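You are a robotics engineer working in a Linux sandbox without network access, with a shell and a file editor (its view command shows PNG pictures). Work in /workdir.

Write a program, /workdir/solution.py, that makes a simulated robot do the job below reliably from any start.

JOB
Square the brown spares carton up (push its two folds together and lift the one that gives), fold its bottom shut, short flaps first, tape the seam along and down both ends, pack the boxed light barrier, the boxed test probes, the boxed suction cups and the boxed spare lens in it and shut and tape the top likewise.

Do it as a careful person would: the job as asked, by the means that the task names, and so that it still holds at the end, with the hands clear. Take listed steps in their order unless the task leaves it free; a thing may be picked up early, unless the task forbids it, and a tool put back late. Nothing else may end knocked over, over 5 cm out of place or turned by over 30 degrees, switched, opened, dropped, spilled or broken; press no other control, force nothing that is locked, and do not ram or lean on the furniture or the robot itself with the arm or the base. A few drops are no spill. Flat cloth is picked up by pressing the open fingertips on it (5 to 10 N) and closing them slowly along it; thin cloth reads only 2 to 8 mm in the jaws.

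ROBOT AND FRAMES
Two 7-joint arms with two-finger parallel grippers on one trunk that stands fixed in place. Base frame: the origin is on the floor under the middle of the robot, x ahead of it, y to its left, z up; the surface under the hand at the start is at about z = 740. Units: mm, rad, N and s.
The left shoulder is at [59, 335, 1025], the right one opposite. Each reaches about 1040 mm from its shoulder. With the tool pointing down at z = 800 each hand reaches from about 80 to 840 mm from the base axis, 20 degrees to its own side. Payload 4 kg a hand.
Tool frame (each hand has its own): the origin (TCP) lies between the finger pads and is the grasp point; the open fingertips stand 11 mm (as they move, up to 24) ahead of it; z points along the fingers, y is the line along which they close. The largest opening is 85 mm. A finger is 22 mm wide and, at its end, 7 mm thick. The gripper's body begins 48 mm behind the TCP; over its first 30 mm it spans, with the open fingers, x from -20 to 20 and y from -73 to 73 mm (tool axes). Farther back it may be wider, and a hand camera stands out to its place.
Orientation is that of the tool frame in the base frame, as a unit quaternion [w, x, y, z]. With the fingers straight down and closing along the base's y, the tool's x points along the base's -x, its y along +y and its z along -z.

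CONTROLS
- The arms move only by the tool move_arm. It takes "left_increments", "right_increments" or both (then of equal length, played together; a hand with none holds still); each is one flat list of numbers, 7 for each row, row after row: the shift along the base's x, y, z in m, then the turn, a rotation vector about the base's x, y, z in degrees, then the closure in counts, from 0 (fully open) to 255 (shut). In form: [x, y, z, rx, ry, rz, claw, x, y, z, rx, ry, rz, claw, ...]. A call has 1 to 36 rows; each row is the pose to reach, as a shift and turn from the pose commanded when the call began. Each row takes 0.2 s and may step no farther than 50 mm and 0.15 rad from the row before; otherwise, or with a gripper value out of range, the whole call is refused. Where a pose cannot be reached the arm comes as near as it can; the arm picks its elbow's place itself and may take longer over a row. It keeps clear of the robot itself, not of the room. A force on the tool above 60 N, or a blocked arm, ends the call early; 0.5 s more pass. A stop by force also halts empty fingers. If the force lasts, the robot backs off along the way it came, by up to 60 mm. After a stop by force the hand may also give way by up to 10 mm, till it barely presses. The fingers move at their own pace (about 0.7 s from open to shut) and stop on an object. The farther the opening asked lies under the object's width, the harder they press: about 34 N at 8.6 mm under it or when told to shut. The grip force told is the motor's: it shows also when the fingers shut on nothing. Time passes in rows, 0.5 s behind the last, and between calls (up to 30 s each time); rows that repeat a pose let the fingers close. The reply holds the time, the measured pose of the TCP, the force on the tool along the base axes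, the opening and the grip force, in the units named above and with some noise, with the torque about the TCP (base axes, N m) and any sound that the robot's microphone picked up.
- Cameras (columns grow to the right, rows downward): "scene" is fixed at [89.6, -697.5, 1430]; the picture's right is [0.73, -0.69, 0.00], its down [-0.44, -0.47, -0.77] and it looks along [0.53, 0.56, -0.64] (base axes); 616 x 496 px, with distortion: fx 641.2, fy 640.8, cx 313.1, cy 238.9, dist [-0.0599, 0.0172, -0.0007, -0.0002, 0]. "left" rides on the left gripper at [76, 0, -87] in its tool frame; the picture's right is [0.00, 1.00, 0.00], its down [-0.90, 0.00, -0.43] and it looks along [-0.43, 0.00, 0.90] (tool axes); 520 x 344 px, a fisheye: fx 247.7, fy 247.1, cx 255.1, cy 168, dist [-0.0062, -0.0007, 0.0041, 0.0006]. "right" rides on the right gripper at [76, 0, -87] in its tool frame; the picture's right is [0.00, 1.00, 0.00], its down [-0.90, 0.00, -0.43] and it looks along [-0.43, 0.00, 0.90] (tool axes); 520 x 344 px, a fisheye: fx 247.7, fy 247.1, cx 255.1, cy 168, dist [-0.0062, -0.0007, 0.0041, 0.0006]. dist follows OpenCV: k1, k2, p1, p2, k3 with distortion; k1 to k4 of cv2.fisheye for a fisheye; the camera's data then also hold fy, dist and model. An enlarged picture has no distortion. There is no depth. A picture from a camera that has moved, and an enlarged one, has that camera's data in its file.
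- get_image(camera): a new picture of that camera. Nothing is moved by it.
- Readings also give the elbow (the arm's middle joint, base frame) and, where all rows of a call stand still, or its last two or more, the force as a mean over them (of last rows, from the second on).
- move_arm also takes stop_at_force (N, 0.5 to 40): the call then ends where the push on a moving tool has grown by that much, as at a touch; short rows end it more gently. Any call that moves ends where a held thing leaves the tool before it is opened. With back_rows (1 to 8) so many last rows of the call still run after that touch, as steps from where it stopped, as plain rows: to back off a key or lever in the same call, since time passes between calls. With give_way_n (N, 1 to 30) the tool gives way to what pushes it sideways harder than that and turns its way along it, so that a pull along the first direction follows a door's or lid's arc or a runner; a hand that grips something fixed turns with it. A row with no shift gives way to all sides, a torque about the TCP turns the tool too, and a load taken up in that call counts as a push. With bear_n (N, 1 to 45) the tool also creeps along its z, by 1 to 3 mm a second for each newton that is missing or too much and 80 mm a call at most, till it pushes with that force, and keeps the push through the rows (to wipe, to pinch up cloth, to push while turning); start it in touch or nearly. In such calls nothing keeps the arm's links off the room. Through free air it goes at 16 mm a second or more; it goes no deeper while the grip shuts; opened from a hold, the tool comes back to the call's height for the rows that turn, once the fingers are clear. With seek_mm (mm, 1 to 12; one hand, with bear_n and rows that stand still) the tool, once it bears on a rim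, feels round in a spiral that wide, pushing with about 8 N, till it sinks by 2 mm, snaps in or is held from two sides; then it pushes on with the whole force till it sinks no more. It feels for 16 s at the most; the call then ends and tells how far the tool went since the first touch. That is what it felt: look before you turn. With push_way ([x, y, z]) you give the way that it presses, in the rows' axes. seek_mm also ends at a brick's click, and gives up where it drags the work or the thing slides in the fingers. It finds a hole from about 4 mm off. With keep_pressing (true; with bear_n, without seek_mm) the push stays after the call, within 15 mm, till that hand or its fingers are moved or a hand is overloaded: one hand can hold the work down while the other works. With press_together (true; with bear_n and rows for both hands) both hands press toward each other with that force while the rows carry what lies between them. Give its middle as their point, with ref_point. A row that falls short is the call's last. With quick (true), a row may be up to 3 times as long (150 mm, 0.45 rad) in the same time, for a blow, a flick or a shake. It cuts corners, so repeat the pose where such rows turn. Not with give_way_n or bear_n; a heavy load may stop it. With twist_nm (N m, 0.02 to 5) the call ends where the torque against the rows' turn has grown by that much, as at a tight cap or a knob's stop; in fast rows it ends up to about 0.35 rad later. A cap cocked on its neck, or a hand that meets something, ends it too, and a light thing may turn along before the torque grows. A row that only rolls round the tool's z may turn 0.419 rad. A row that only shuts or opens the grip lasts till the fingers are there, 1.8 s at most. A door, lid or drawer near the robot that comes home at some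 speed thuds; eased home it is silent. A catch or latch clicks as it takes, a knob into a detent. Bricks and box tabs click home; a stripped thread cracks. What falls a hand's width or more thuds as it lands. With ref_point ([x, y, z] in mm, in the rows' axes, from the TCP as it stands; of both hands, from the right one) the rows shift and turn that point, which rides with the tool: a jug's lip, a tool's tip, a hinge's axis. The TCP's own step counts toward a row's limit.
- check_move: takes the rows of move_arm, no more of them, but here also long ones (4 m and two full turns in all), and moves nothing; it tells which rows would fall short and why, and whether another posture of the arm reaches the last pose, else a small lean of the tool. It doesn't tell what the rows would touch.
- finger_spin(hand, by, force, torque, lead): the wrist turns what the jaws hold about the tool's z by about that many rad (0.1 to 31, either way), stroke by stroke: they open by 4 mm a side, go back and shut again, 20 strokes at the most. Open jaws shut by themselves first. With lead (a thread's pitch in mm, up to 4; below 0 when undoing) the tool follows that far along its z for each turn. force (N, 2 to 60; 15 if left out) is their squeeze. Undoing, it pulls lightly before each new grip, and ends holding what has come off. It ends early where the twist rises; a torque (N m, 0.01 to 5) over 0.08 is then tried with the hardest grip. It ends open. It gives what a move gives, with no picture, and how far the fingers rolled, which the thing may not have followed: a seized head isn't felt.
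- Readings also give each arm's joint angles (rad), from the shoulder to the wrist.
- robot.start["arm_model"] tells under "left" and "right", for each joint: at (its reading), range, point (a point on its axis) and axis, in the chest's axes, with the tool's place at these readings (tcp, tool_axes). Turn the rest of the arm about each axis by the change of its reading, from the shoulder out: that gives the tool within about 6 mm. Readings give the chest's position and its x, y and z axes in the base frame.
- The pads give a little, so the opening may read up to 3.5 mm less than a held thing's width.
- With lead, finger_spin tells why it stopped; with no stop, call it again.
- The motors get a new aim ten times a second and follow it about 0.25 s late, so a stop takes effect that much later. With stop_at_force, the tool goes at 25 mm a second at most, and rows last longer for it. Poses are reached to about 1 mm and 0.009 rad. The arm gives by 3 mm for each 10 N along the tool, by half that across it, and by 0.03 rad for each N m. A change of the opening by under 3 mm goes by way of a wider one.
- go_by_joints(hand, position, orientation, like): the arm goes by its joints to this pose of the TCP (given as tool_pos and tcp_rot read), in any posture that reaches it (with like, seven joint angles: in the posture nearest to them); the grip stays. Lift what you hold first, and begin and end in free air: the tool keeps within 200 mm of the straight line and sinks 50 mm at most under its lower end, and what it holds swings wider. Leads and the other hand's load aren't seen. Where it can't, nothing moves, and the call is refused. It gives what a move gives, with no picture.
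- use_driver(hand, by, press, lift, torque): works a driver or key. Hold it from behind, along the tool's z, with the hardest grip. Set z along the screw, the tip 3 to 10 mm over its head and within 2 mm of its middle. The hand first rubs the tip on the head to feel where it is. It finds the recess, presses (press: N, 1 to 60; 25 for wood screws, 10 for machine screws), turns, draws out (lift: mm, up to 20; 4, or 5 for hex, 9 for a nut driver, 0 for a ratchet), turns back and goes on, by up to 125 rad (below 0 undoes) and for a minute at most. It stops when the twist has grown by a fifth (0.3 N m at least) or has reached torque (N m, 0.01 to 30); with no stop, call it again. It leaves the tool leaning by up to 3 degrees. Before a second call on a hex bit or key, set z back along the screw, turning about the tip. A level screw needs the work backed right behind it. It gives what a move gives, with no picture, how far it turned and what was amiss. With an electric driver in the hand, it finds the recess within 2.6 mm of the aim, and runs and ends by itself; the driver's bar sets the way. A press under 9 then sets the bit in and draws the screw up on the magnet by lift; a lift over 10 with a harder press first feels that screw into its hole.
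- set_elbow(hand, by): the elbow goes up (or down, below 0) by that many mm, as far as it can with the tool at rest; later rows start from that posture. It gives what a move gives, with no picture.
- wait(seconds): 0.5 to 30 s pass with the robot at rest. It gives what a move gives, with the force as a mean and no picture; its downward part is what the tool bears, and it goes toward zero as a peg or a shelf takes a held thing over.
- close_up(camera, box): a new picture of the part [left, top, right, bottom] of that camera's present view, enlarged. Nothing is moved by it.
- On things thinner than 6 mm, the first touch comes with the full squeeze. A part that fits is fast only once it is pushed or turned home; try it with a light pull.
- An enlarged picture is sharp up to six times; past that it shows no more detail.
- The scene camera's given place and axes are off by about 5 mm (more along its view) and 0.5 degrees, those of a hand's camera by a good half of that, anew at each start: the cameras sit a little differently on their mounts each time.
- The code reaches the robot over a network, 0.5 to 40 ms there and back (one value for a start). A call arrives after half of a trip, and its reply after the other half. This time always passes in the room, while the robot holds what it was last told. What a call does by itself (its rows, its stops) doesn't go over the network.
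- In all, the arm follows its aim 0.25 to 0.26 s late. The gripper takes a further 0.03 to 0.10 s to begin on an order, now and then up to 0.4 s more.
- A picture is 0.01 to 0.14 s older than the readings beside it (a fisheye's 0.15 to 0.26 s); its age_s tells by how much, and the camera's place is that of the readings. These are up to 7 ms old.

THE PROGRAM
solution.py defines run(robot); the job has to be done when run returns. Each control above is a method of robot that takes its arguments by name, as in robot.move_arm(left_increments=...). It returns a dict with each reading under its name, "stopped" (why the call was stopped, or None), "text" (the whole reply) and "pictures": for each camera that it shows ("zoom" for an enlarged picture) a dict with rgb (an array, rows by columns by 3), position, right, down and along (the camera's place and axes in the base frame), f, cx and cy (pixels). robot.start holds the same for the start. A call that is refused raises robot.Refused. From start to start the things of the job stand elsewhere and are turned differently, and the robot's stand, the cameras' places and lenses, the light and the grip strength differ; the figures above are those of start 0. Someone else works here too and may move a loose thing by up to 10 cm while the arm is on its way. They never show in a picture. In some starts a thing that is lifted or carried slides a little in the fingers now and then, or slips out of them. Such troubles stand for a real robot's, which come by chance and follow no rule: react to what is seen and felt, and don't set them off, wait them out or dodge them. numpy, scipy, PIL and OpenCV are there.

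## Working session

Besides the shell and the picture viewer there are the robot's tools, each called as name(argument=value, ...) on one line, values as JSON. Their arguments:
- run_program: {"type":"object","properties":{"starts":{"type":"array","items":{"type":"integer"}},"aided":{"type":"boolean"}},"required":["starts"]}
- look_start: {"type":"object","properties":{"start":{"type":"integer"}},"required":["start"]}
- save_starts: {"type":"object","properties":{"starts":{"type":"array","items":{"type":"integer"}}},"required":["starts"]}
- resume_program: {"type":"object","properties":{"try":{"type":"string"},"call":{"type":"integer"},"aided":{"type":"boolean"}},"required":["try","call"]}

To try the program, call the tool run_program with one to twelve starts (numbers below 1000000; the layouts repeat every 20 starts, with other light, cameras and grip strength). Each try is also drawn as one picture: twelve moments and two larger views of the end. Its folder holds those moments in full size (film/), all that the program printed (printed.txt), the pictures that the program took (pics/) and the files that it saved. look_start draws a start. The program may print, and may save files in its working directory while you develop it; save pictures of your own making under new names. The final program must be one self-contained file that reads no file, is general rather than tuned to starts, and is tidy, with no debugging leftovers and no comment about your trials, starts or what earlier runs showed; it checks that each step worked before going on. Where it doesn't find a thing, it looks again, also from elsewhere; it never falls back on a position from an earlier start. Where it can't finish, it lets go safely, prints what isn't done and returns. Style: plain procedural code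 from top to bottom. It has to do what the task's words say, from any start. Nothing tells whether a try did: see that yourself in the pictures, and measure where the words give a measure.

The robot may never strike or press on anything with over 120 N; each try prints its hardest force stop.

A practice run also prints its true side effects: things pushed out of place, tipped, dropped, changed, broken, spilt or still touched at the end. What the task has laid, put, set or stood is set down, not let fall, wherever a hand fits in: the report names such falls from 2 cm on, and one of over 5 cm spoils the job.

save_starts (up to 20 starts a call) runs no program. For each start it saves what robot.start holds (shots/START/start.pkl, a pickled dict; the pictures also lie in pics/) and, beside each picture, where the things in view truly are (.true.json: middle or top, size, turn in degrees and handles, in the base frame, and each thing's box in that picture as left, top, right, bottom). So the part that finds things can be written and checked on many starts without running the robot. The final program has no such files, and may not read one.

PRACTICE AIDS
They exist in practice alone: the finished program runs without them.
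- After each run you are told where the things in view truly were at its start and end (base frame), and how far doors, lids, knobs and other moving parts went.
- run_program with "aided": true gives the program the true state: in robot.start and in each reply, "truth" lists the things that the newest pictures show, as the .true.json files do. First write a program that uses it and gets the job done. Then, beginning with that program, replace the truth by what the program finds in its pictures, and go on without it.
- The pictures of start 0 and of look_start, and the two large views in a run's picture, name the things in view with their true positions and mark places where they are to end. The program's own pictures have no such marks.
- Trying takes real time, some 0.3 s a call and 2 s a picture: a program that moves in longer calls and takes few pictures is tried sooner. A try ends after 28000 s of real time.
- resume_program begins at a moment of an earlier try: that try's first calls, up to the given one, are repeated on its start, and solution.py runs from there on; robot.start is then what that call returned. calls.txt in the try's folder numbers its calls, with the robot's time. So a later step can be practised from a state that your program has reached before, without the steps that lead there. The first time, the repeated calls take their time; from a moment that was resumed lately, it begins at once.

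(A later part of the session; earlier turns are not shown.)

run_program(starts=[144,147,148,152,155,156,158,159,154,142,149,157], aided=true)

```text
start 144: the program ran to its end; ended at 917 s after 414 calls; force stops 0; side effects: none; picture: runs/082_start144/film.png
truly, at the start (base frame, mm): brown spares carton middle [453.0, -171.0, 742.0], turned -79.0 degrees; boxed light barrier middle [315.0, 10.0, 756.0], turned -53.0 degrees; brown spares carton inside top [409.0, -180.0, 813.0], turned -79.0 degrees; boxed test probes middle [457.0, 158.0, 753.0], turned 103.0 degrees; boxed suction cups middle [507.0, 38.0, 757.0], turned -11.0 degrees; boxed spare lens middle [637.0, 83.0, 760.0], turned -53.0 degrees; brown spares carton back wall middle [479.0, -308.0, 751.0], turned to 178.0 degrees (shut 90.0, open 0.0); brown spares carton back bottom flap middle [394.0, -325.0, 751.0], turned to 0.0 degrees (shut 90.0, open 0.0); brown spares carton right wall middle [485.0, -338.0, 744.0], turned to 2.0 degrees (shut 90.0, open 0.0); brown spares carton back top flap middle [564.0, -292.0, 751.0], turned to 0.0 degrees (shut 90.0, open 0.0); brown spares carton right bottom flap middle [404.0, -354.0, 744.0], turned to -0.0 degrees (shut 90.0, open 0.0); brown spares carton right top flap middle [566.0, -322.0, 744.0], turned to -0.0 degrees (shut 90.0, open 0.0); brown spares carton left wall middle [447.0, -141.0, 748.0], turned to 2.0 degrees (shut 90.0, open 0.0); brown spares carton front bottom flap middle [368.0, -187.0, 742.0], turned to 0.0 degrees (shut 90.0, open 0.0); cream tape roll middle [330.0, 260.0, 764.0], turned -90.0 degrees; brown spares carton left bottom flap middle [366.0, -157.0, 748.0], turned to 0.0 degrees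 (shut 90.0, open 0.0)
truly, at the end (base frame, mm): brown spares carton middle [533.0, -178.0, 792.0], turned -82.0 degrees; red tape gun middle [445.0, -566.0, 769.0], turned 10.0 degrees; cream tape roll middle [330.0, 260.0, 764.0], turned -90.0 degrees; brown spares carton right top flap middle [471.0, -256.0, 839.0], turned to 90.0 degrees (shut 90.0, open 0.0); cream tape roll middle [600.0, 250.0, 764.0], turned -90.0 degrees; brown spares carton right wall middle [477.0, -291.0, 792.0], turned to 88.4 degrees (shut 90.0, open 0.0); brown spares carton back top flap middle [427.0, -198.0, 843.0], turned to 90.2 degrees (shut 90.0, open 0.0); brown tape roll middle [360.0, -760.0, 764.0], turned -90.0 degrees; brown spares carton front top flap middle [498.0, -184.0, 843.0], turned to 90.3 degrees (shut 90.0, open 0.0)
truly, parts that move: brown spares carton back wall turns from 90 (shut) to 0 (open) degrees: 178 at the start, 82.3 to 178 on the way, 91.6 at the end; brown spares carton back bottom flap turns from 90 (shut) to 0 (open) degrees: 0 at the start, -0.1 to 90.3 on the way, 90 at the end; brown spares carton right wall turns from 90 (shut) to 0 (open) degrees: 2 at the start, 2 to 97.7 on the way, 88.4 at the end; brown spares carton back top flap turns from 90 (shut) to 0 (open) degrees: 0 at the start, 0 to 90.3 on the way, 90.2 at the end; brown spares carton right bottom flap turns from 90 (shut) to 0 (open) degrees: -0 at the start, -0 to 93.7 on the way, 89.7 at the end; brown spares carton right top flap turns from 90 (shut) to 0 (open) degrees: -0 at the start, -0 to 91.8 on the way, 90 at the end; brown spares carton left wall turns from 90 (shut) to 0 (open) degrees: 2 at the start, 2 to 97.7 on the way, 88.4 at the end; brown spares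 carton front bottom flap turns from 90 (shut) to 0 (open) degrees: 0 at the start, 0 to 90.3 on the way, 90 at the end
The carton is packed, shut and taped.

start 147: the program ran to its end; ended at 950 s after 415 calls; force stops 0; side effects: none; picture: runs/082_start147/film.png
truly, at the start (base frame, mm): brown spares carton middle [464.0, -217.0, 742.0], turned -93.0 degrees; boxed light barrier middle [362.0, 82.0, 756.0], turned 137.0 degrees; brown spares carton inside top [419.0, -214.0, 813.0], turned -93.0 degrees; boxed test probes middle [607.0, 125.0, 753.0], turned -92.0 degrees; boxed suction cups middle [587.0, 4.0, 757.0], turned -137.0 degrees; boxed spare lens middle [487.0, -33.0, 760.0], turned -15.0 degrees; brown spares carton back wall middle [455.0, -357.0, 751.0], turned to 178.0 degrees (shut 90.0, open 0.0); brown spares carton back top flap middle [541.0, -362.0, 751.0], turned to 0.0 degrees (shut 90.0, open 0.0); brown spares carton right wall middle [453.0, -387.0, 744.0], turned to 2.0 degrees (shut 90.0, open 0.0); brown spares carton right top flap middle [536.0, -392.0, 744.0], turned to -0.0 degrees (shut 90.0, open 0.0); brown spares carton back bottom flap middle [369.0, -351.0, 751.0], turned to 0.0 degrees (shut 90.0, open 0.0); brown spares carton right bottom flap middle [371.0, -382.0, 744.0], turned to -0.0 degrees (shut 90.0, open 0.0); brown spares carton front top flap middle [550.0, -222.0, 742.0], turned to 0.0 degrees (shut 90.0, open 0.0); brown spares carton left wall middle [466.0, -187.0, 748.0], turned to 2.0 degrees (shut 90.0, open 0.0); brown spares carton left top flap middle [548.0, -192.0, 748.0], turned to 0.0 degrees (shut 90.0, open 0.0); cream tape roll middle [650.0, 250.0, 764.0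], turned -90.0 degrees
truly, at the end (base frame, mm): brown spares carton middle [529.0, -182.0, 792.0], turned -83.0 degrees; cream tape roll middle [380.0, 260.0, 764.0], turned -90.0 degrees; red tape gun middle [490.0, -566.0, 769.0], turned 9.0 degrees; brown spares carton right top flap middle [465.0, -259.0, 839.0], turned to 90.0 degrees (shut 90.0, open 0.0); brown spares carton right wall middle [471.0, -295.0, 792.0], turned to 88.4 degrees (shut 90.0, open 0.0); cream tape roll middle [650.0, 250.0, 764.0], turned -90.0 degrees; brown spares carton back top flap middle [422.0, -200.0, 843.0], turned to 90.2 degrees (shut 90.0, open 0.0); brown tape roll middle [410.0, -760.0, 764.0], turned -90.0 degrees; brown spares carton front top flap middle [493.0, -187.0, 843.0], turned to 90.3 degrees (shut 90.0, open 0.0)
truly, parts that move: brown spares carton back wall turns from 90 (shut) to 0 (open) degrees: 178 at the start, 83 to 178 on the way, 91.6 at the end; brown spares carton back top flap turns from 90 (shut) to 0 (open) degrees: 0 at the start, -0.6 to 90.3 on the way, 90.2 at the end; brown spares carton right wall turns from 90 (shut) to 0 (open) degrees: 2 at the start, 2 to 97 on the way, 88.4 at the end; brown spares carton right top flap turns from 90 (shut) to 0 (open) degrees: -0 at the start, -0 to 92 on the way, 90 at the end; brown spares carton back bottom flap turns from 90 (shut) to 0 (open) degrees: 0 at the start, 0 to 90.3 on the way, 90 at the end; brown spares carton right bottom flap turns from 90 (shut) to 0 (open) degrees: -0 at the start, -0 to 93.2 on the way, 89.7 at the end; brown spares carton front top flap turns from 90 (shut) to 0 (open) degrees: 0 at the start, -5 to 90.3 on the way, 90.3 at the end; brown spares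 carton left wall turns from 90 (shut) to 0 (open) degrees: 2 at the start, 2 to 97 on the way, 88.4 at the end
The carton is packed, shut and taped.

start 148: the program ran to its end; ended at 984 s after 444 calls; force stops 0; side effects: none; picture: runs/082_start148/film.png
truly, at the start (base frame, mm): brown spares carton middle [469.0, -130.0, 742.0], turned -92.0 degrees; boxed light barrier middle [409.0, 35.0, 756.0], turned -21.0 degrees; brown spares carton inside top [424.0, -128.0, 813.0], turned -92.0 degrees; boxed test probes middle [627.0, 47.0, 753.0], turned 72.0 degrees; boxed suction cups middle [296.0, 20.0, 757.0], turned -165.0 degrees; boxed spare lens middle [431.0, 135.0, 760.0], turned 132.0 degrees; cream tape roll middle [600.0, 300.0, 764.0], turned -90.0 degrees; brown spares carton back bottom flap middle [377.0, -266.0, 751.0], turned to 0.0 degrees (shut 90.0, open 0.0); brown spares carton back wall middle [464.0, -270.0, 751.0], turned to 178.0 degrees (shut 90.0, open 0.0); brown spares carton left top flap middle [553.0, -103.0, 748.0], turned to 0.0 degrees (shut 90.0, open 0.0); brown spares carton front bottom flap middle [383.0, -126.0, 742.0], turned to 0.0 degrees (shut 90.0, open 0.0); brown spares carton left wall middle [470.0, -100.0, 748.0], turned to 2.0 degrees (shut 90.0, open 0.0); brown spares carton left bottom flap middle [388.0, -96.0, 748.0], turned to 0.0 degrees (shut 90.0, open 0.0); brown spares carton back top flap middle [550.0, -273.0, 751.0], turned to 0.0 degrees (shut 90.0, open 0.0); cream tape roll middle [330.0, 310.0, 764.0], turned -90.0 degrees; brown spares carton front top flap middle [555.0, -133.0, 742.0], turned to 0.0 degrees (shut 90.0, open 0.0)
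truly, at the end (base frame, mm): brown spares carton middle [535.0, -181.0, 792.0], turned -80.0 degrees; red tape gun middle [442.0, -517.0, 769.0], turned 10.0 degrees; cream tape roll middle [330.0, 310.0, 764.0], turned -90.0 degrees; brown spares carton right top flap middle [475.0, -260.0, 839.0], turned to 90.0 degrees (shut 90.0, open 0.0); cream tape roll middle [600.0, 300.0, 764.0], turned -90.0 degrees; brown spares carton right wall middle [482.0, -295.0, 792.0], turned to 88.9 degrees (shut 90.0, open 0.0); brown tape roll middle [360.0, -710.0, 764.0], turned -90.0 degrees; brown spares carton back top flap middle [429.0, -202.0, 843.0], turned to 90.2 degrees (shut 90.0, open 0.0); brown tape roll middle [580.0, -710.0, 764.0], turned -90.0 degrees; brown spares carton front top flap middle [500.0, -187.0, 843.0], turned to 90.3 degrees (shut 90.0, open 0.0)
truly, parts that move: brown spares carton back bottom flap turns from 90 (shut) to 0 (open) degrees: 0 at the start, -0.3 to 90.3 on the way, 90 at the end; brown spares carton back wall turns from 90 (shut) to 0 (open) degrees: 178 at the start, 83.8 to 178 on the way, 91.1 at the end; brown spares carton left top flap turns from 90 (shut) to 0 (open) degrees: 0 at the start, 0 to 91.4 on the way, 90 at the end; brown spares carton front bottom flap turns from 90 (shut) to 0 (open) degrees: 0 at the start, 0 to 90.3 on the way, 90 at the end; brown spares carton left wall turns from 90 (shut) to 0 (open) degrees: 2 at the start, 2 to 96.3 on the way, 88.9 at the end; brown spares carton left bottom flap turns from 90 (shut) to 0 (open) degrees: 0 at the start, 0 to 93.9 on the way, 89.7 at the end; brown spares carton back top flap turns from 90 (shut) to 0 (open) degrees: 0 at the start, 0 to 90.3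 on the way, 90.2 at the end; brown spares carton front top flap turns from 90 (shut) to 0 (open) degrees: 0 at the start, -5.5 to 90.3 on the way, 90.3 at the end
The carton is packed, shut and taped.

start 152: the program ran to its end; ended at 960 s after 432 calls; force stops 0; side effects: none; picture: runs/082_start152/film.png
truly, at the start (base frame, mm): brown spares carton middle [452.0, -220.0, 742.0], turned -79.0 degrees; boxed light barrier middle [402.0, -22.0, 756.0], turned -108.0 degrees; brown spares carton inside top [409.0, -229.0, 813.0], turned -79.0 degrees; boxed test probes middle [577.0, -28.0, 753.0], turned 3.0 degrees; boxed suction cups middle [603.0, 177.0, 757.0], turned -88.0 degrees; boxed spare lens middle [486.0, 55.0, 760.0], turned 10.0 degrees; cream tape roll middle [430.0, 260.0, 764.0], turned -90.0 degrees; brown spares carton back wall middle [478.0, -358.0, 751.0], turned to 178.0 degrees (shut 90.0, open 0.0); brown spares carton back bottom flap middle [394.0, -374.0, 751.0], turned to 0.0 degrees (shut 90.0, open 0.0); brown spares carton left wall middle [447.0, -191.0, 748.0], turned to 2.0 degrees (shut 90.0, open 0.0); brown spares carton right wall middle [484.0, -388.0, 744.0], turned to 2.0 degrees (shut 90.0, open 0.0); brown spares carton back top flap middle [563.0, -342.0, 751.0], turned to 0.0 degrees (shut 90.0, open 0.0); brown spares carton front bottom flap middle [368.0, -236.0, 742.0], turned to 0.0 degrees (shut 90.0, open 0.0); brown spares carton left bottom flap middle [366.0, -206.0, 748.0], turned to 0.0 degrees (shut 90.0, open 0.0); brown spares carton right bottom flap middle [403.0, -403.0, 744.0], turned to -0.0 degrees (shut 90.0, open 0.0); brown spares carton front top flap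 middle [537.0, -204.0, 742.0], turned to 0.0 degrees (shut 90.0, open 0.0)
truly, at the end (base frame, mm): brown spares carton middle [532.0, -178.0, 792.0], turned -82.0 degrees; cream tape roll middle [430.0, 260.0, 764.0], turned -90.0 degrees; red tape gun middle [542.0, -565.0, 769.0], turned 9.0 degrees; brown spares carton right top flap middle [469.0, -256.0, 839.0], turned to 90.0 degrees (shut 90.0, open 0.0); brown spares carton right wall middle [475.0, -291.0, 792.0], turned to 88.5 degrees (shut 90.0, open 0.0); brown spares carton back top flap middle [425.0, -197.0, 843.0], turned to 90.2 degrees (shut 90.0, open 0.0); brown tape roll middle [460.0, -760.0, 764.0], turned -90.0 degrees; brown spares carton front top flap middle [496.0, -184.0, 843.0], turned to 90.3 degrees (shut 90.0, open 0.0); cream tape roll middle [700.0, 250.0, 764.0], turned -90.0 degrees
truly, parts that move: brown spares carton back wall turns from 90 (shut) to 0 (open) degrees: 178 at the start, 82.7 to 178 on the way, 91.5 at the end; brown spares carton back bottom flap turns from 90 (shut) to 0 (open) degrees: 0 at the start, 0 to 90.3 on the way, 90 at the end; brown spares carton left wall turns from 90 (shut) to 0 (open) degrees: 2 at the start, 2 to 97.3 on the way, 88.5 at the end; brown spares carton right wall turns from 90 (shut) to 0 (open) degrees: 2 at the start, 2 to 97.3 on the way, 88.5 at the end; brown spares carton back top flap turns from 90 (shut) to 0 (open) degrees: 0 at the start, -1.5 to 90.3 on the way, 90.2 at the end; brown spares carton front bottom flap turns from 90 (shut) to 0 (open) degrees: 0 at the start, 0 to 90.3 on the way, 90 at the end; brown spares carton left bottom flap turns from 90 (shut) to 0 (open) degrees: 0 at the start, 0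 to 91.5 on the way, 89.7 at the end; brown spares carton right bottom flap turns from 90 (shut) to 0 (open) degrees: -0 at the start, -0 to 93 on the way, 89.7 at the end
The carton is packed, shut and taped.

start 155: the program ran to its end; ended at 986 s after 446 calls; force stops 0; side effects: none; picture: runs/082_start155/film.png
truly, at the start (base frame, mm): brown spares carton middle [468.0, -203.0, 742.0], turned -106.0 degrees; boxed light barrier middle [392.0, 140.0, 756.0], turned 48.0 degrees; brown spares carton inside top [425.0, -191.0, 813.0], turned -106.0 degrees; boxed test probes middle [472.0, -21.0, 753.0], turned 5.0 degrees; boxed suction cups middle [524.0, 98.0, 757.0], turned 38.0 degrees; boxed spare lens middle [267.0, -12.0, 760.0], turned 22.0 degrees; brown spares carton back top flap middle [514.0, -361.0, 751.0], turned to 0.0 degrees (shut 90.0, open 0.0); brown spares carton back wall middle [431.0, -338.0, 751.0], turned to 178.0 degrees (shut 90.0, open 0.0); brown spares carton front top flap middle [551.0, -226.0, 742.0], turned to 0.0 degrees (shut 90.0, open 0.0); brown spares carton left top flap middle [556.0, -196.0, 748.0], turned to 0.0 degrees (shut 90.0, open 0.0); leaflet middle [746.0, -259.0, 873.0], turned -87.0 degrees; brown spares carton left wall middle [476.0, -174.0, 748.0], turned to 2.0 degrees (shut 90.0, open 0.0); brown spares carton back bottom flap middle [347.0, -314.0, 751.0], turned to 0.0 degrees (shut 90.0, open 0.0); brown spares carton front bottom flap middle [385.0, -179.0, 742.0], turned to 0.0 degrees (shut 90.0, open 0.0); brown spares carton left bottom flap middle [397.0, -152.0, 748.0], turned to 0.0 degrees (shut 90.0, open 0.0); red tape gun middle [389.0, -566.0,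 769.0], turned 10.0 degrees
truly, at the end (base frame, mm): brown spares carton middle [536.0, -180.0, 792.0], turned -81.0 degrees; red tape gun middle [394.0, -568.0, 769.0], turned 9.0 degrees; cream tape roll middle [550.0, 250.0, 764.0], turned -90.0 degrees; brown spares carton right top flap middle [474.0, -258.0, 839.0], turned to 90.0 degrees (shut 90.0, open 0.0); cream tape roll middle [280.0, 260.0, 764.0], turned -90.0 degrees; brown spares carton right wall middle [481.0, -293.0, 792.0], turned to 88.4 degrees (shut 90.0, open 0.0); brown spares carton back top flap middle [430.0, -200.0, 843.0], turned to 90.2 degrees (shut 90.0, open 0.0); brown spares carton front top flap middle [501.0, -185.0, 843.0], turned to 90.3 degrees (shut 90.0, open 0.0); brown tape roll middle [530.0, -760.0, 764.0], turned -90.0 degrees; brown tape roll middle [310.0, -760.0, 764.0], turned -90.0 degrees
truly, parts that move: brown spares carton back top flap turns from 90 (shut) to 0 (open) degrees: 0 at the start, 0 to 90.3 on the way, 90.2 at the end; brown spares carton back wall turns from 90 (shut) to 0 (open) degrees: 178 at the start, 82.7 to 178 on the way, 91.6 at the end; brown spares carton front top flap turns from 90 (shut) to 0 (open) degrees: 0 at the start, -4.1 to 90.3 on the way, 90.3 at the end; brown spares carton left top flap turns from 90 (shut) to 0 (open) degrees: 0 at the start, 0 to 92 on the way, 90 at the end; brown spares carton left wall turns from 90 (shut) to 0 (open) degrees: 2 at the start, 2 to 97.3 on the way, 88.4 at the end; brown spares carton back bottom flap turns from 90 (shut) to 0 (open) degrees: 0 at the start, 0 to 90.3 on the way, 90 at the end; brown spares carton front bottom flap turns from 90 (shut) to 0 (open) degrees: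 0 at the start, 0 to 90.4 on the way, 90 at the end; brown spares carton left bottom flap turns from 90 (shut) to 0 (open) degrees: 0 at the start, 0 to 94.8 on the way, 89.7 at the end
The carton is packed, shut and taped.

start 156: the program ran to its end; ended at 943 s after 433 calls; force stops 0; side effects: none; picture: runs/082_start156/film.png
truly, at the start (base frame, mm): brown spares carton middle [385.0, -78.0, 742.0], turned -103.0 degrees; boxed light barrier middle [474.0, 95.0, 756.0], turned 77.0 degrees; brown spares carton inside top [341.0, -68.0, 813.0], turned -103.0 degrees; boxed test probes middle [440.0, 214.0, 753.0], turned -160.0 degrees; boxed suction cups middle [612.0, 133.0, 757.0], turned -142.0 degrees; boxed spare lens middle [319.0, 181.0, 760.0], turned -166.0 degrees; leaflet middle [703.0, -195.0, 873.0], turned -89.0 degrees; brown spares carton back top flap middle [439.0, -233.0, 751.0], turned to 0.0 degrees (shut 90.0, open 0.0); cream tape roll middle [600.0, 300.0, 764.0], turned -90.0 degrees; brown spares carton front top flap middle [469.0, -96.0, 742.0], turned to 0.0 degrees (shut 90.0, open 0.0); brown spares carton left top flap middle [472.0, -66.0, 748.0], turned to 0.0 degrees (shut 90.0, open 0.0); brown spares carton back wall middle [354.0, -214.0, 751.0], turned to 178.0 degrees (shut 90.0, open 0.0); cream tape roll middle [330.0, 310.0, 764.0], turned -90.0 degrees; brown spares carton left wall middle [391.0, -48.0, 748.0], turned to 2.0 degrees (shut 90.0, open 0.0); brown spares carton back bottom flap middle [270.0, -195.0, 751.0], turned to 0.0 degrees (shut 90.0, open 0.0); brown spares carton front bottom flap middle [301.0, -59.0, 742.0], turned to 0.0 degrees (shut 90.0, open 0.0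)
truly, at the end (base frame, mm): brown spares carton middle [531.0, -203.0, 792.0], turned -83.0 degrees; boxed light barrier middle [463.0, -237.0, 763.0], turned 98.0 degrees; brown spares carton inside top [460.0, -211.0, 748.0], turned -83.0 degrees; boxed test probes middle [457.0, -164.0, 775.0], turned 98.0 degrees; boxed suction cups middle [467.0, -254.0, 797.0], turned 97.0 degrees; boxed spare lens middle [449.0, -29.0, 760.0], turned -171.0 degrees; brown spares carton right top flap middle [473.0, -315.0, 875.0], turned to 0.0 degrees (shut 90.0, open 0.0); red tape gun middle [446.0, -515.0, 769.0], turned 10.0 degrees; cream tape roll middle [330.0, 310.0, 764.0], turned -90.0 degrees; brown spares carton back top flap middle [390.0, -224.0, 879.0], turned to 0.5 degrees (shut 90.0, open 0.0); brown spares carton right wall middle [473.0, -315.0, 792.0], turned to 88.1 degrees (shut 90.0, open 0.0); cream tape roll middle [600.0, 300.0, 764.0], turned -90.0 degrees; brown tape roll middle [360.0, -710.0, 764.0], turned -90.0 degrees; brown spares carton front top flap middle [532.0, -203.0, 879.0], turned to -0.9 degrees (shut 90.0, open 0.0); brown tape roll middle [580.0, -710.0, 764.0], turned -90.0 degrees; brown spares carton back wall middle [389.0, -224.0, 792.0], turned to 91.9 degrees (shut 90.0, open 0.0)
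truly, parts that move: brown spares carton back top flap turns from 90 (shut) to 0 (open) degrees: 0 at the start, -0.2 to 4.9 on the way, 0.5 at the end; brown spares carton front top flap turns from 90 (shut) to 0 (open) degrees: 0 at the start, -4.4 to 2.5 on the way, -0.9 at the end; brown spares carton left top flap turns from 90 (shut) to 0 (open) degrees: 0 at the start, 0 to 0 on the way, 0 at the end; brown spares carton back wall turns from 90 (shut) to 0 (open) degrees: 178 at the start, 84.1 to 178 on the way, 91.9 at the end; brown spares carton left wall turns from 90 (shut) to 0 (open) degrees: 2 at the start, 2 to 95.9 on the way, 88.1 at the end; brown spares carton back bottom flap turns from 90 (shut) to 0 (open) degrees: 0 at the start, -0.3 to 90.3 on the way, 90 at the end; brown spares carton front bottom flap turns from 90 (shut) to 0 (open) degrees: 0 at the start, 0 to 90.3 on the way, 90.1 at the end; brown spares carton left bottom flap turns from 90 (shut) to 0 (open) degrees: 0 at the start, 0 to 95.2 on the way, 89.7 at the end
Stopped: the boxed spare lens does not go in. Not done: pack the boxes, fold the top shut, tape the top.

start 158: the program ran to its end; ended at 922 s after 427 calls; force stops 0; side effects: none; picture: runs/082_start158/film.png
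truly, at the start (base frame, mm): boxed light barrier middle [496.0, -27.0, 756.0], turned 100.0 degrees; brown spares carton inside top [377.0, -272.0, 813.0], turned -75.0 degrees; boxed test probes middle [289.0, 50.0, 753.0], turned 23.0 degrees; boxed suction cups middle [567.0, -78.0, 757.0], turned 95.0 degrees; boxed spare lens middle [405.0, -93.0, 760.0], turned -130.0 degrees; red scrap tray middle [530.0, 610.0, 755.0], turned -90.0 degrees; brown spares carton back wall middle [457.0, -395.0, 751.0], turned to 178.0 degrees (shut 90.0, open 0.0); red tape gun middle [439.0, -616.0, 769.0], turned 10.0 degrees; brown spares carton back bottom flap middle [374.0, -418.0, 751.0], turned to 0.0 degrees (shut 90.0, open 0.0); brown spares carton back top flap middle [541.0, -372.0, 751.0], turned to 0.0 degrees (shut 90.0, open 0.0); end clip middle [450.0, 807.0, 792.0], turned -90.0 degrees; cream tape roll middle [600.0, 200.0, 764.0], turned -90.0 degrees; price list book middle [800.0, 490.0, 748.0], turned -94.0 degrees; brown spares carton front bottom flap middle [337.0, -283.0, 742.0], turned to 0.0 degrees (shut 90.0, open 0.0); brown spares carton front top flap middle [503.0, -237.0, 742.0], turned to 0.0 degrees (shut 90.0, open 0.0); brown spares carton left wall middle [412.0, -231.0, 748.0], turned to 2.0 degrees (shut 90.0, open 0.0)
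truly, at the end (base frame, mm): brown spares carton middle [532.0, -182.0, 792.0], turned -81.0 degrees; red tape gun middle [442.0, -619.0, 769.0], turned 10.0 degrees; cream tape roll middle [330.0, 210.0, 764.0], turned -90.0 degrees; brown spares carton right top flap middle [472.0, -261.0, 839.0], turned to 90.0 degrees (shut 90.0, open 0.0); brown spares carton right wall middle [478.0, -296.0, 792.0], turned to 88.5 degrees (shut 90.0, open 0.0); cream tape roll middle [600.0, 200.0, 764.0], turned -90.0 degrees; brown spares carton back top flap middle [426.0, -203.0, 843.0], turned to 90.2 degrees (shut 90.0, open 0.0); brown spares carton front top flap middle [497.0, -188.0, 843.0], turned to 90.3 degrees (shut 90.0, open 0.0)
truly, parts that move: brown spares carton back wall turns from 90 (shut) to 0 (open) degrees: 178 at the start, 82.2 to 178 on the way, 91.5 at the end; brown spares carton back bottom flap turns from 90 (shut) to 0 (open) degrees: 0 at the start, 0 to 90.3 on the way, 90 at the end; brown spares carton back top flap turns from 90 (shut) to 0 (open) degrees: 0 at the start, -0.3 to 90.3 on the way, 90.2 at the end; brown spares carton front bottom flap turns from 90 (shut) to 0 (open) degrees: 0 at the start, 0 to 90.3 on the way, 90 at the end; brown spares carton front top flap turns from 90 (shut) to 0 (open) degrees: 0 at the start, -5.8 to 90.3 on the way, 90.3 at the end; brown spares carton left wall turns from 90 (shut) to 0 (open) degrees: 2 at the start, 2 to 97.8 on the way, 88.5 at the end; brown spares carton left bottom flap turns from 90 (shut) to 0 (open) degrees: 0 at the start, 0 to 95.2 on the way, 89.7 at the end; brown spares carton left top flap turns from 90 (shut) to 0 (open) degrees: 0 at the start, 0 to 92.4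 on the way, 90 at the end
The carton is packed, shut and taped.

start 159: the program ran to its end; ended at 1169 s after 506 calls; force stops 0; side effects: none; picture: runs/082_start159/film.png
truly, at the start (base frame, mm): boxed light barrier middle [399.0, 197.0, 756.0], turned -107.0 degrees; brown spares carton inside top [612.0, -87.0, 813.0], turned 148.0 degrees; boxed test probes middle [391.0, 84.0, 753.0], turned -133.0 degrees; boxed suction cups middle [490.0, 196.0, 757.0], turned 59.0 degrees; boxed spare lens middle [583.0, 267.0, 760.0], turned 47.0 degrees; brown spares carton left top flap middle [570.0, -210.0, 748.0], turned to 0.0 degrees (shut 90.0, open 0.0); brown spares carton front top flap middle [542.0, -197.0, 742.0], turned to 0.0 degrees (shut 90.0, open 0.0); brown spares carton back top flap middle [424.0, -122.0, 751.0], turned to 0.0 degrees (shut 90.0, open 0.0); brown spares carton left wall middle [614.0, -140.0, 748.0], turned to 2.0 degrees (shut 90.0, open 0.0); brown spares carton right top flap middle [401.0, -102.0, 744.0], turned to -0.0 degrees (shut 90.0, open 0.0); brown spares carton back wall middle [470.0, -49.0, 751.0], turned to 178.0 degrees (shut 90.0, open 0.0); red tape gun middle [539.0, -466.0, 769.0], turned 10.0 degrees; brown spares carton left bottom flap middle [658.0, -71.0, 748.0], turned to 0.0 degrees (shut 90.0, open 0.0); brown spares carton front bottom flap middle [635.0, -51.0, 742.0], turned to 0.0 degrees (shut 90.0, open 0.0); cream tape roll middle [430.0, 360.0, 764.0], turned -90.0 degrees; brown spares carton back bottom flap middle [517.0, 24.0, 751.0], turned to 0.0 degrees (shut 90.0, open 0.0)
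truly, at the end (base frame, mm): brown spares carton middle [532.0, -183.0, 792.0], turned -82.0 degrees; cream tape roll middle [430.0, 360.0, 764.0], turned -90.0 degrees; brown tape roll middle [460.0, -660.0, 764.0], turned -90.0 degrees; brown spares carton right top flap middle [469.0, -260.0, 839.0], turned to 90.0 degrees (shut 90.0, open 0.0); red tape gun middle [557.0, -463.0, 769.0], turned 9.0 degrees; brown spares carton right wall middle [475.0, -296.0, 792.0], turned to 88.4 degrees (shut 90.0, open 0.0); brown spares carton back top flap middle [425.0, -202.0, 843.0], turned to 90.2 degrees (shut 90.0, open 0.0); brown spares carton front top flap middle [497.0, -188.0, 843.0], turned to 90.3 degrees (shut 90.0, open 0.0)
truly, parts that move: brown spares carton left top flap turns from 90 (shut) to 0 (open) degrees: 0 at the start, 0 to 90.9 on the way, 90 at the end; brown spares carton front top flap turns from 90 (shut) to 0 (open) degrees: 0 at the start, -3.6 to 90.3 on the way, 90.3 at the end; brown spares carton back top flap turns from 90 (shut) to 0 (open) degrees: 0 at the start, -1.2 to 90.3 on the way, 90.2 at the end; brown spares carton left wall turns from 90 (shut) to 0 (open) degrees: 2 at the start, 2 to 97.7 on the way, 88.4 at the end; brown spares carton right top flap turns from 90 (shut) to 0 (open) degrees: -0 at the start, -0.1 to 91.5 on the way, 90 at the end; brown spares carton back wall turns from 90 (shut) to 0 (open) degrees: 178 at the start, 82.3 to 178 on the way, 91.6 at the end; brown spares carton left bottom flap turns from 90 (shut) to 0 (open) degrees: 0 at the start, 0 to 94.9 on the way, 89.7 at the end; brown spares carton front bottom flap turns from 90 (shut) to 0 (open) degrees: 0 at the start, 0 to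 90.4 on the way, 90 at the end
Taping is broken off and begun again: the right hand finds nothing to press on.
The carton is packed, shut and taped.

start 154: the program ran to its end; ended at 1061 s after 454 calls; force stops 0; side effects: none; picture: runs/082_start154/film.png
truly, at the start (base frame, mm): brown spares carton middle [397.0, -17.0, 742.0], turned -104.0 degrees; boxed light barrier middle [277.0, 192.0, 756.0], turned -119.0 degrees; brown spares carton inside top [354.0, -6.0, 813.0], turned -104.0 degrees; boxed test probes middle [397.0, 262.0, 753.0], turned -151.0 degrees; boxed suction cups middle [475.0, 162.0, 757.0], turned 31.0 degrees; boxed spare lens middle [513.0, 257.0, 760.0], turned 149.0 degrees; brown spares carton left wall middle [404.0, 13.0, 748.0], turned to 2.0 degrees (shut 90.0, open 0.0); brown spares carton left bottom flap middle [324.0, 33.0, 748.0], turned to 0.0 degrees (shut 90.0, open 0.0); cream tape roll middle [550.0, 400.0, 764.0], turned -90.0 degrees; brown spares carton front bottom flap middle [313.0, 5.0, 742.0], turned to 0.0 degrees (shut 90.0, open 0.0); brown spares carton back wall middle [362.0, -152.0, 751.0], turned to 178.0 degrees (shut 90.0, open 0.0); brown spares carton left top flap middle [484.0, -8.0, 748.0], turned to 0.0 degrees (shut 90.0, open 0.0); brown spares carton back bottom flap middle [278.0, -131.0, 751.0], turned to 0.0 degrees (shut 90.0, open 0.0); brown spares carton front top flap middle [480.0, -38.0, 742.0], turned to 0.0 degrees (shut 90.0, open 0.0); brown spares carton back top flap middle [446.0, -174.0, 751.0], turned to 0.0 degrees (shut 90.0, open 0.0); cream tape roll middle [280.0, 410.0, 764.0], turned -90.0 degrees
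truly, at the end (base frame, mm): brown spares carton middle [529.0, -173.0, 792.0], turned -80.0 degrees; red tape gun middle [390.0, -418.0, 769.0], turned 10.0 degrees; brown tape roll middle [530.0, -610.0, 764.0], turned -90.0 degrees; brown tape roll middle [310.0, -610.0, 764.0], turned -90.0 degrees; brown spares carton right top flap middle [468.0, -251.0, 839.0], turned to 90.0 degrees (shut 90.0, open 0.0); cream tape roll middle [550.0, 400.0, 764.0], turned -90.0 degrees; brown spares carton right wall middle [475.0, -286.0, 792.0], turned to 88.7 degrees (shut 90.0, open 0.0); cream tape roll middle [280.0, 410.0, 764.0], turned -90.0 degrees; brown spares carton back top flap middle [423.0, -193.0, 843.0], turned to 90.2 degrees (shut 90.0, open 0.0); brown spares carton front top flap middle [493.0, -178.0, 843.0], turned to 90.3 degrees (shut 90.0, open 0.0)
truly, parts that move: brown spares carton left wall turns from 90 (shut) to 0 (open) degrees: 2 at the start, 2 to 95.4 on the way, 88.7 at the end; brown spares carton left bottom flap turns from 90 (shut) to 0 (open) degrees: 0 at the start, 0 to 94.7 on the way, 89.7 at the end; brown spares carton front bottom flap turns from 90 (shut) to 0 (open) degrees: 0 at the start, 0 to 90.3 on the way, 90 at the end; brown spares carton back wall turns from 90 (shut) to 0 (open) degrees: 178 at the start, 84.6 to 178 on the way, 91.3 at the end; brown spares carton left top flap turns from 90 (shut) to 0 (open) degrees: 0 at the start, 0 to 91.9 on the way, 90 at the end; brown spares carton back bottom flap turns from 90 (shut) to 0 (open) degrees: 0 at the start, 0 to 90.3 on the way, 90 at the end; brown spares carton front top flap turns from 90 (shut) to 0 (open) degrees: 0 at the start, -7.5 to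 90.3 on the way, 90.3 at the end; brown spares carton back top flap turns from 90 (shut) to 0 (open) degrees: 0 at the start, -2.2 to 90.3 on the way, 90.2 at the end
The carton is packed, shut and taped.

start 142: the program ran to its end; ended at 1084 s after 477 calls; force stops 0; side effects: none; picture: runs/082_start142/film.png
truly, at the start (base frame, mm): brown spares carton middle [528.0, -180.0, 742.0], turned -89.0 degrees; boxed light barrier middle [484.0, -2.0, 756.0], turned 161.0 degrees; brown spares carton inside top [483.0, -181.0, 813.0], turned -89.0 degrees; boxed test probes middle [361.0, 150.0, 753.0], turned 37.0 degrees; boxed suction cups middle [706.0, 23.0, 757.0], turned -24.0 degrees; boxed spare lens middle [502.0, 187.0, 760.0], turned -48.0 degrees; cream tape roll middle [650.0, 300.0, 764.0], turned -90.0 degrees; cream tape roll middle [380.0, 310.0, 764.0], turned -90.0 degrees; brown spares carton back wall middle [530.0, -320.0, 751.0], turned to 178.0 degrees (shut 90.0, open 0.0); brown spares carton back bottom flap middle [444.0, -322.0, 751.0], turned to 0.0 degrees (shut 90.0, open 0.0); brown spares carton front bottom flap middle [442.0, -182.0, 742.0], turned to 0.0 degrees (shut 90.0, open 0.0); brown spares carton left bottom flap middle [445.0, -152.0, 748.0], turned to 0.0 degrees (shut 90.0, open 0.0); brown spares carton left wall middle [527.0, -150.0, 748.0], turned to 2.0 degrees (shut 90.0, open 0.0); brown spares carton back top flap middle [616.0, -319.0, 751.0], turned to 0.0 degrees (shut 90.0, open 0.0); brown spares carton left top flap middle [610.0, -149.0, 748.0], turned to 0.0 degrees (shut 90.0, open 0.0); brown spares carton front top flap middle [614.0, -179.0, 742.0], turned to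 0.0 degrees (shut 90.0, open 0.0)
truly, at the end (base frame, mm): brown spares carton middle [532.0, -178.0, 792.0], turned -81.0 degrees; cream tape roll middle [380.0, 310.0, 764.0], turned -90.0 degrees; red tape gun middle [494.0, -520.0, 769.0], turned 10.0 degrees; brown spares carton right top flap middle [471.0, -257.0, 839.0], turned to 90.0 degrees (shut 90.0, open 0.0); brown spares carton right wall middle [478.0, -292.0, 792.0], turned to 88.5 degrees (shut 90.0, open 0.0); brown tape roll middle [410.0, -710.0, 764.0], turned -90.0 degrees; cream tape roll middle [650.0, 300.0, 764.0], turned -90.0 degrees; brown spares carton back top flap middle [426.0, -199.0, 843.0], turned to 90.2 degrees (shut 90.0, open 0.0); brown spares carton front top flap middle [497.0, -184.0, 843.0], turned to 90.3 degrees (shut 90.0, open 0.0); brown tape roll middle [630.0, -710.0, 764.0], turned -90.0 degrees
truly, parts that move: brown spares carton back wall turns from 90 (shut) to 0 (open) degrees: 178 at the start, 82.4 to 178 on the way, 91.5 at the end; brown spares carton back bottom flap turns from 90 (shut) to 0 (open) degrees: 0 at the start, 0 to 90.4 on the way, 90 at the end; brown spares carton front bottom flap turns from 90 (shut) to 0 (open) degrees: 0 at the start, 0 to 90.3 on the way, 90 at the end; brown spares carton left bottom flap turns from 90 (shut) to 0 (open) degrees: 0 at the start, 0 to 94.6 on the way, 89.7 at the end; brown spares carton left wall turns from 90 (shut) to 0 (open) degrees: 2 at the start, 2 to 97.6 on the way, 88.5 at the end; brown spares carton back top flap turns from 90 (shut) to 0 (open) degrees: 0 at the start, -0.1 to 90.3 on the way, 90.2 at the end; brown spares carton left top flap turns from 90 (shut) to 0 (open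) degrees: 0 at the start, 0 to 92.3 on the way, 90 at the end; brown spares carton front top flap turns from 90 (shut) to 0 (open) degrees: 0 at the start, -5.5 to 90.3 on the way, 90.3 at the end
Taping is broken off and begun again: stopped in row 18 (right hand): the arm was blocked (arm near the robot's body); the commanded pose is now the measured one.
The carton is packed, shut and taped.

start 149: the program ran to its end; ended at 1080 s after 499 calls; force stops 0; side effects: none; picture: runs/082_start149/film.png
truly, at the start (base frame, mm): boxed light barrier middle [602.0, 5.0, 756.0], turned -57.0 degrees; brown spares carton inside top [500.0, -239.0, 813.0], turned -153.0 degrees; boxed test probes middle [471.0, -65.0, 753.0], turned 56.0 degrees; boxed suction cups middle [295.0, -51.0, 757.0], turned -84.0 degrees; boxed spare lens middle [503.0, 29.0, 760.0], turned -64.0 degrees; red tape gun middle [439.0, -616.0, 769.0], turned 10.0 degrees; brown spares carton back top flap middle [435.0, -419.0, 751.0], turned to 0.0 degrees (shut 90.0, open 0.0); cream tape roll middle [330.0, 210.0, 764.0], turned -90.0 degrees; brown spares carton right top flap middle [407.0, -429.0, 744.0], turned to -0.0 degrees (shut 90.0, open 0.0); brown spares carton front top flap middle [560.0, -355.0, 742.0], turned to 0.0 degrees (shut 90.0, open 0.0); brown spares carton left bottom flap middle [510.0, -192.0, 748.0], turned to 0.0 degrees (shut 90.0, open 0.0); brown spares carton front bottom flap middle [481.0, -202.0, 742.0], turned to 0.0 degrees (shut 90.0, open 0.0); brown spares carton left top flap middle [585.0, -338.0, 748.0], turned to 0.0 degrees (shut 90.0, open 0.0); brown spares carton back wall middle [396.0, -342.0, 751.0],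 turned to 178.0 degrees (shut 90.0, open 0.0); brown spares carton right wall middle [369.0, -356.0, 744.0], turned to 2.0 degrees (shut 90.0, open 0.0); brown spares carton back bottom flap middle [357.0, -265.0, 751.0], turned to 0.0 degrees (shut 90.0, open 0.0)
truly, at the end (base frame, mm): brown spares carton middle [529.0, -184.0, 792.0], turned -82.0 degrees; red tape gun middle [444.0, -615.0, 769.0], turned 9.0 degrees; cream tape roll middle [330.0, 210.0, 764.0], turned -90.0 degrees; brown spares carton right top flap middle [466.0, -261.0, 839.0], turned to 90.0 degrees (shut 90.0, open 0.0); brown spares carton right wall middle [472.0, -296.0, 792.0], turned to 88.4 degrees (shut 90.0, open 0.0); cream tape roll middle [600.0, 200.0, 764.0], turned -90.0 degrees; brown spares carton back top flap middle [423.0, -202.0, 843.0], turned to 90.2 degrees (shut 90.0, open 0.0); brown spares carton front top flap middle [494.0, -188.0, 843.0], turned to 90.3 degrees (shut 90.0, open 0.0)
truly, parts that move: brown spares carton back top flap turns from 90 (shut) to 0 (open) degrees: 0 at the start, 0 to 90.3 on the way, 90.2 at the end; brown spares carton right top flap turns from 90 (shut) to 0 (open) degrees: -0 at the start, -0.1 to 90.3 on the way, 90 at the end; brown spares carton front top flap turns from 90 (shut) to 0 (open) degrees: 0 at the start, -5.5 to 90.3 on the way, 90.3 at the end; brown spares carton left bottom flap turns from 90 (shut) to 0 (open) degrees: 0 at the start, 0 to 94.6 on the way, 89.7 at the end; brown spares carton front bottom flap turns from 90 (shut) to 0 (open) degrees: 0 at the start, 0 to 90.3 on the way, 90 at the end; brown spares carton left top flap turns from 90 (shut) to 0 (open) degrees: 0 at the start,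 0 to 90.2 on the way, 90 at the end; brown spares carton back wall turns from 90 (shut) to 0 (open) degrees: 178 at the start, 83.9 to 178 on the way, 91.6 at the end; brown spares carton right wall turns from 90 (shut) to 0 (open) degrees: 2 at the start, 2 to 96.1 on the way, 88.4 at the end
The carton is packed, shut and taped.

start 157: the program ran to its end; ended at 971 s after 422 calls; force stops 0; side effects: none; picture: runs/082_start157/film.png
truly, at the start (base frame, mm): boxed light barrier middle [304.0, 77.0, 756.0], turned -78.0 degrees; brown spares carton inside top [375.0, -89.0, 813.0], turned -143.0 degrees; boxed test probes middle [512.0, 52.0, 753.0], turned -174.0 degrees; boxed suction cups middle [228.0, -34.0, 757.0], turned -14.0 degrees; boxed spare lens middle [518.0, 165.0, 760.0], turned 122.0 degrees; brown spares carton front top flap middle [455.0, -193.0, 742.0], turned to 0.0 degrees (shut 90.0, open 0.0); brown spares carton back top flap middle [344.0, -278.0, 751.0], turned to 0.0 degrees (shut 90.0, open 0.0); brown spares carton left top flap middle [477.0, -172.0, 748.0], turned to 0.0 degrees (shut 90.0, open 0.0); red tape gun middle [389.0, -516.0, 769.0], turned 10.0 degrees; brown spares carton left wall middle [426.0, -107.0, 748.0], turned to 2.0 degrees (shut 90.0, open 0.0); brown spares carton back wall middle [291.0, -210.0, 751.0], turned to 178.0 degrees (shut 90.0, open 0.0); cream tape roll middle [550.0, 300.0, 764.0], turned -90.0 degrees; leaflet middle [745.0, -113.0, 873.0], turned -90.0 degrees; cream tape roll middle [280.0, 310.0, 764.0], turned -90.0 degrees; brown spares carton left bottom flap middle [376.0, -41.0, 748.0], turned to 0.0 degrees (shut 90.0, open 0.0); brown spares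 carton front bottom flap middle [350.0, -56.0, 742.0], turned to 0.0 degrees (shut 90.0, open 0.0)
truly, at the end (base frame, mm): brown spares carton middle [534.0, -184.0, 792.0], turned -81.0 degrees; red tape gun middle [394.0, -520.0, 769.0], turned 15.0 degrees; cream tape roll middle [550.0, 300.0, 764.0], turned -90.0 degrees; brown spares carton right top flap middle [473.0, -263.0, 839.0], turned to 90.0 degrees (shut 90.0, open 0.0); cream tape roll middle [280.0, 310.0, 764.0], turned -90.0 degrees; brown spares carton right wall middle [479.0, -298.0, 792.0], turned to 88.5 degrees (shut 90.0, open 0.0); brown tape roll middle [530.0, -710.0, 764.0], turned -90.0 degrees; brown spares carton back top flap middle [428.0, -205.0, 843.0], turned to 90.2 degrees (shut 90.0, open 0.0); brown tape roll middle [310.0, -710.0, 764.0], turned -90.0 degrees; brown spares carton front top flap middle [498.0, -190.0, 843.0], turned to 90.3 degrees (shut 90.0, open 0.0)
truly, parts that move: brown spares carton front top flap turns from 90 (shut) to 0 (open) degrees: 0 at the start, -4.7 to 90.3 on the way, 90.3 at the end; brown spares carton back top flap turns from 90 (shut) to 0 (open) degrees: 0 at the start, -0.1 to 90.3 on the way, 90.2 at the end; brown spares carton left top flap turns from 90 (shut) to 0 (open) degrees: 0 at the start, 0 to 90.9 on the way, 90 at the end; brown spares carton left wall turns from 90 (shut) to 0 (open) degrees: 2 at the start, 2 to 97.1 on the way, 88.5 at the end; brown spares carton back wall turns from 90 (shut) to 0 (open) degrees: 178 at the start, 82.9 to 178 on the way, 91.5 at the end; brown spares carton left bottom flap turns from 90 (shut) to 0 (open) degrees: 0 at the start, 0 to 95.9 on the way, 89.7 at the end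; brown spares carton front bottom flap turns from 90 (shut) to 0 (open) degrees: 0 at the start, 0 to 90.3 on the way, 90 at the end; brown spares carton right bottom flap turns from 90 (shut) to 0 (open) degrees: -0 at the start, -0 to 93.6 on the way, 89.7 at the end
The carton is packed, shut and taped.
```

```bash
cd /workdir; grep -E "stop:|SLIPPED|TROUBLE|NOT TAPED|FAILED" runs/082_*/log.txt | grep -v -e "as much as was asked" -e "left hand): the held thing left" | cut -c10-200; echo; sed -n '/STEP pack/,$p' runs/082_start156/log.txt | grep -v "as much as" | cut -c1-150 | head -50
```

```text
start142/log.txt:   stop: stopped in row 18 (right hand): the arm was blocked (arm near the robot's body); the commanded pose is now the measured one F [ 0.7 -0.1  2.4] [ 0.6  0.7 -4.6]
start142/log.txt:   TROUBLE stopped in row 18 (right hand): the arm was blocked (arm near the robot's body); the commanded pose is now the measured one
start142/log.txt:   NOT TAPED
start142/log.txt:   stop: stopped in row 13 (right hand): the held thing left the tool; the commanded pose is now the measured one F [-0.4  1.4 -0.4] [ 0.1 -2.3  1.1]
start149/log.txt:SLIPPED   t723 #331  F [0.4 0.2 0.3] [ 0.  -0.4  0.2] w 38 49 
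start149/log.txt:   stop: stopped in row 9 (right hand): the held thing left the tool; the commanded pose is now the measured one F [-0.6  2.6  7.3] [-0.4  0.8 -0.5]
start149/log.txt:SLIPPED   t876 #407  F [-0.6  2.6  7.3] [-0.4  0.8 -0.5] w 55 0 {'thud': 1}
start156/log.txt:SLIPPED   t842 #390  F [-1.  -1.4 -0.7] [-0.6  0.  -0.3] w 38 49 {'thud': 1}
start156/log.txt:FAILED    t932 #430 [531, -203, 792] -83.0 90 fb=90 lb=90 lw=88 F [-0.9 -0.2 -0.2] [ 0.  -0.3 -0.3] w 85 49 
start159/log.txt:   TROUBLE the right hand finds nothing to press on
start159/log.txt:   NOT TAPED

STEP pack the boxes
   fit t524 carton [ 458. -190.] 8.3 [88.8] q0.85 err [ 2.3 -0.4] 0.3 th 88
   fit t531 t barrier [553. 200.] 76.3  q0.92 err [ 1.1 -0.2] 0.3
gripped   t535 #226  F [-0.2 -0.9 -0.5] [ 1.   0.9 -0.5] w 45 49 
lifted    t536 #227  F [-0.7 -0.5 -1. ] [-0.7 -0.3 -0.8] w 45 49 
entry     t543 #230  F [ 0.4  0.1 -0.6] [-0.3 -0.7 -0.2] w 45 49 
   short 16.8
set       t552 #232  F [-0.1  0.7  0.8] [ 0.8 -0.4 -1.1] w 45 49 
   fit t560 carton [ 462. -214.] 7.0 [88.2] q0.84 err [ 2.1 -0.8] -0.0 th 88
   share 0.5325909 0.13377674
packed    t560 #238  F [-0.3  0.5  0.5] [-0.4 -1.3  0.2] w 85 49 
   fit t567 st probes [441. 214.] 19.9  q0.93 err [1.4 0.3] -0.1
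gripped   t571 #245  F [-0.4  0.7  0. ] [0.1 0.1 0.7] w 42 49 
lifted    t572 #246  F [ 0.   0.3 -1. ] [ 0.9 -0.4  0.1] w 42 49 
entry     t579 #249  F [ 0.  -0.3  0.3] [-0.5 -0.8 -0.5] w 42 49 
   short 28.6
set       t586 #250  F [-0.2  0.8  1.2] [ 0.6  0.2 -0.3] w 42 49 
   fit t594 carton [ 462. -213.] 7.0 [84.6] q0.84 err [ 1.8 -0.1] -0.0 th 88
   share 0.9223265 0.12801383
packed    t594 #256  F [0.9 0.3 0.2] [ 0.3  0.7 -0.1] w 85 49 
   fit t603 tion cups [614. 134.] 38.4  q0.86 err [2.3 1. ] 0.4
gripped   t608 #263  F [-0.1 -0.1  0.6] [1.  0.  0.4] w 40 49 
lifted    t609 #264  F [-0.1  0.6 -0.4] [ 1.1 -0.6  1. ] w 40 49 
entry     t618 #267  F [-0.4  0.1 -0.7] [-0.6  0.6 -0.4] w 40 49 
   short -0.2
set       t626 #268  F [-0.3  0.2  0.5] [ 0.5 -0.4  1.7] w 40 49 
   fit t633 carton [ 462. -213.] 6.8 [84.8] q0.84 err [2.  1.3] -0.2 th 88
   share 0.71152776 0.12210223
packed    t633 #274  F [0.2 0.3 0. ] [ 0.1 -0.8  0.3] w 85 49 
   fit t639 pare lens [320. 181.] -75.9  q0.96 err [1.2 0.4] 0.1
gripped   t643 #281  F [-0.3  0.   0.6] [-0.4  0.7 -0.3] w 48 49 
lifted    t644 #282  F [-0.1  0.7 -1.4] [-0.6  1.2  0.1] w 48 49 
entry     t651 #285  F [ 0.2 -0.3 -1.1] [-0.6 -0.2  0.1] w 48 49 
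   short 30.0
set       t658 #286  F [-0.2  0.8 -0.1] [-0.3 -0.6 -0.4] w 48 49 
put down  t673 #294  F [-0.3 -0.1 -0.4] [-0.5 -0.3 -0.5] w 57 49 
   fit t679 carton [ 463. -213.] 6.6 [85.3] q0.85 err [2.2 0.8] -0.4 th 88
   share 0.016145986 0.012883243
packed    t679 #298  F [ 0.7 -0.8  0.3] [0.1 0.  0.1] w 85 49 
   fallen {(66, 48, 40): (3027, np.float64(0.99)), (66, 40, 48): (2445, np.float64(0.88)), (48, 40, 66): (1895, np.float64(0.78))}
   fit t703 pare lens [321. 183.] -76.1  q0.95 err [0.8 0.6] -0.1
gripped   t708 #316  F [ 0.3 -0.2 -0.2] [-0.2  0.2  0. ] w 48 49 
lifted    t709 #317  F [ 0.2 -0.3 -1.1] [-0.7 -0.9  0.3] w 48 49 
entry     t715 #320  F [-0.3  1.   0. ] [ 0.3 -1.2  0.2] w 48 49 
   short 30.0
set       t722 #321  F [0.  0.1 1.5] [-0.1 -0.5  0.4] w 48 49 
put down  t738 #329  F [ 0.3 -0.3  0.4] [ 0.2  0.2 -0.3] w 57 49 
   fit t743 carton [ 462. -213.] 6.9 [86.1] q0.85 err [2.1 0.7] -0.1 th 88
   share 0.017251074 0.01716439
packed    t743 #333  F [ 0.6 -0.1  0.2] [-0.9  0.1  0.6] w 85 49 
```

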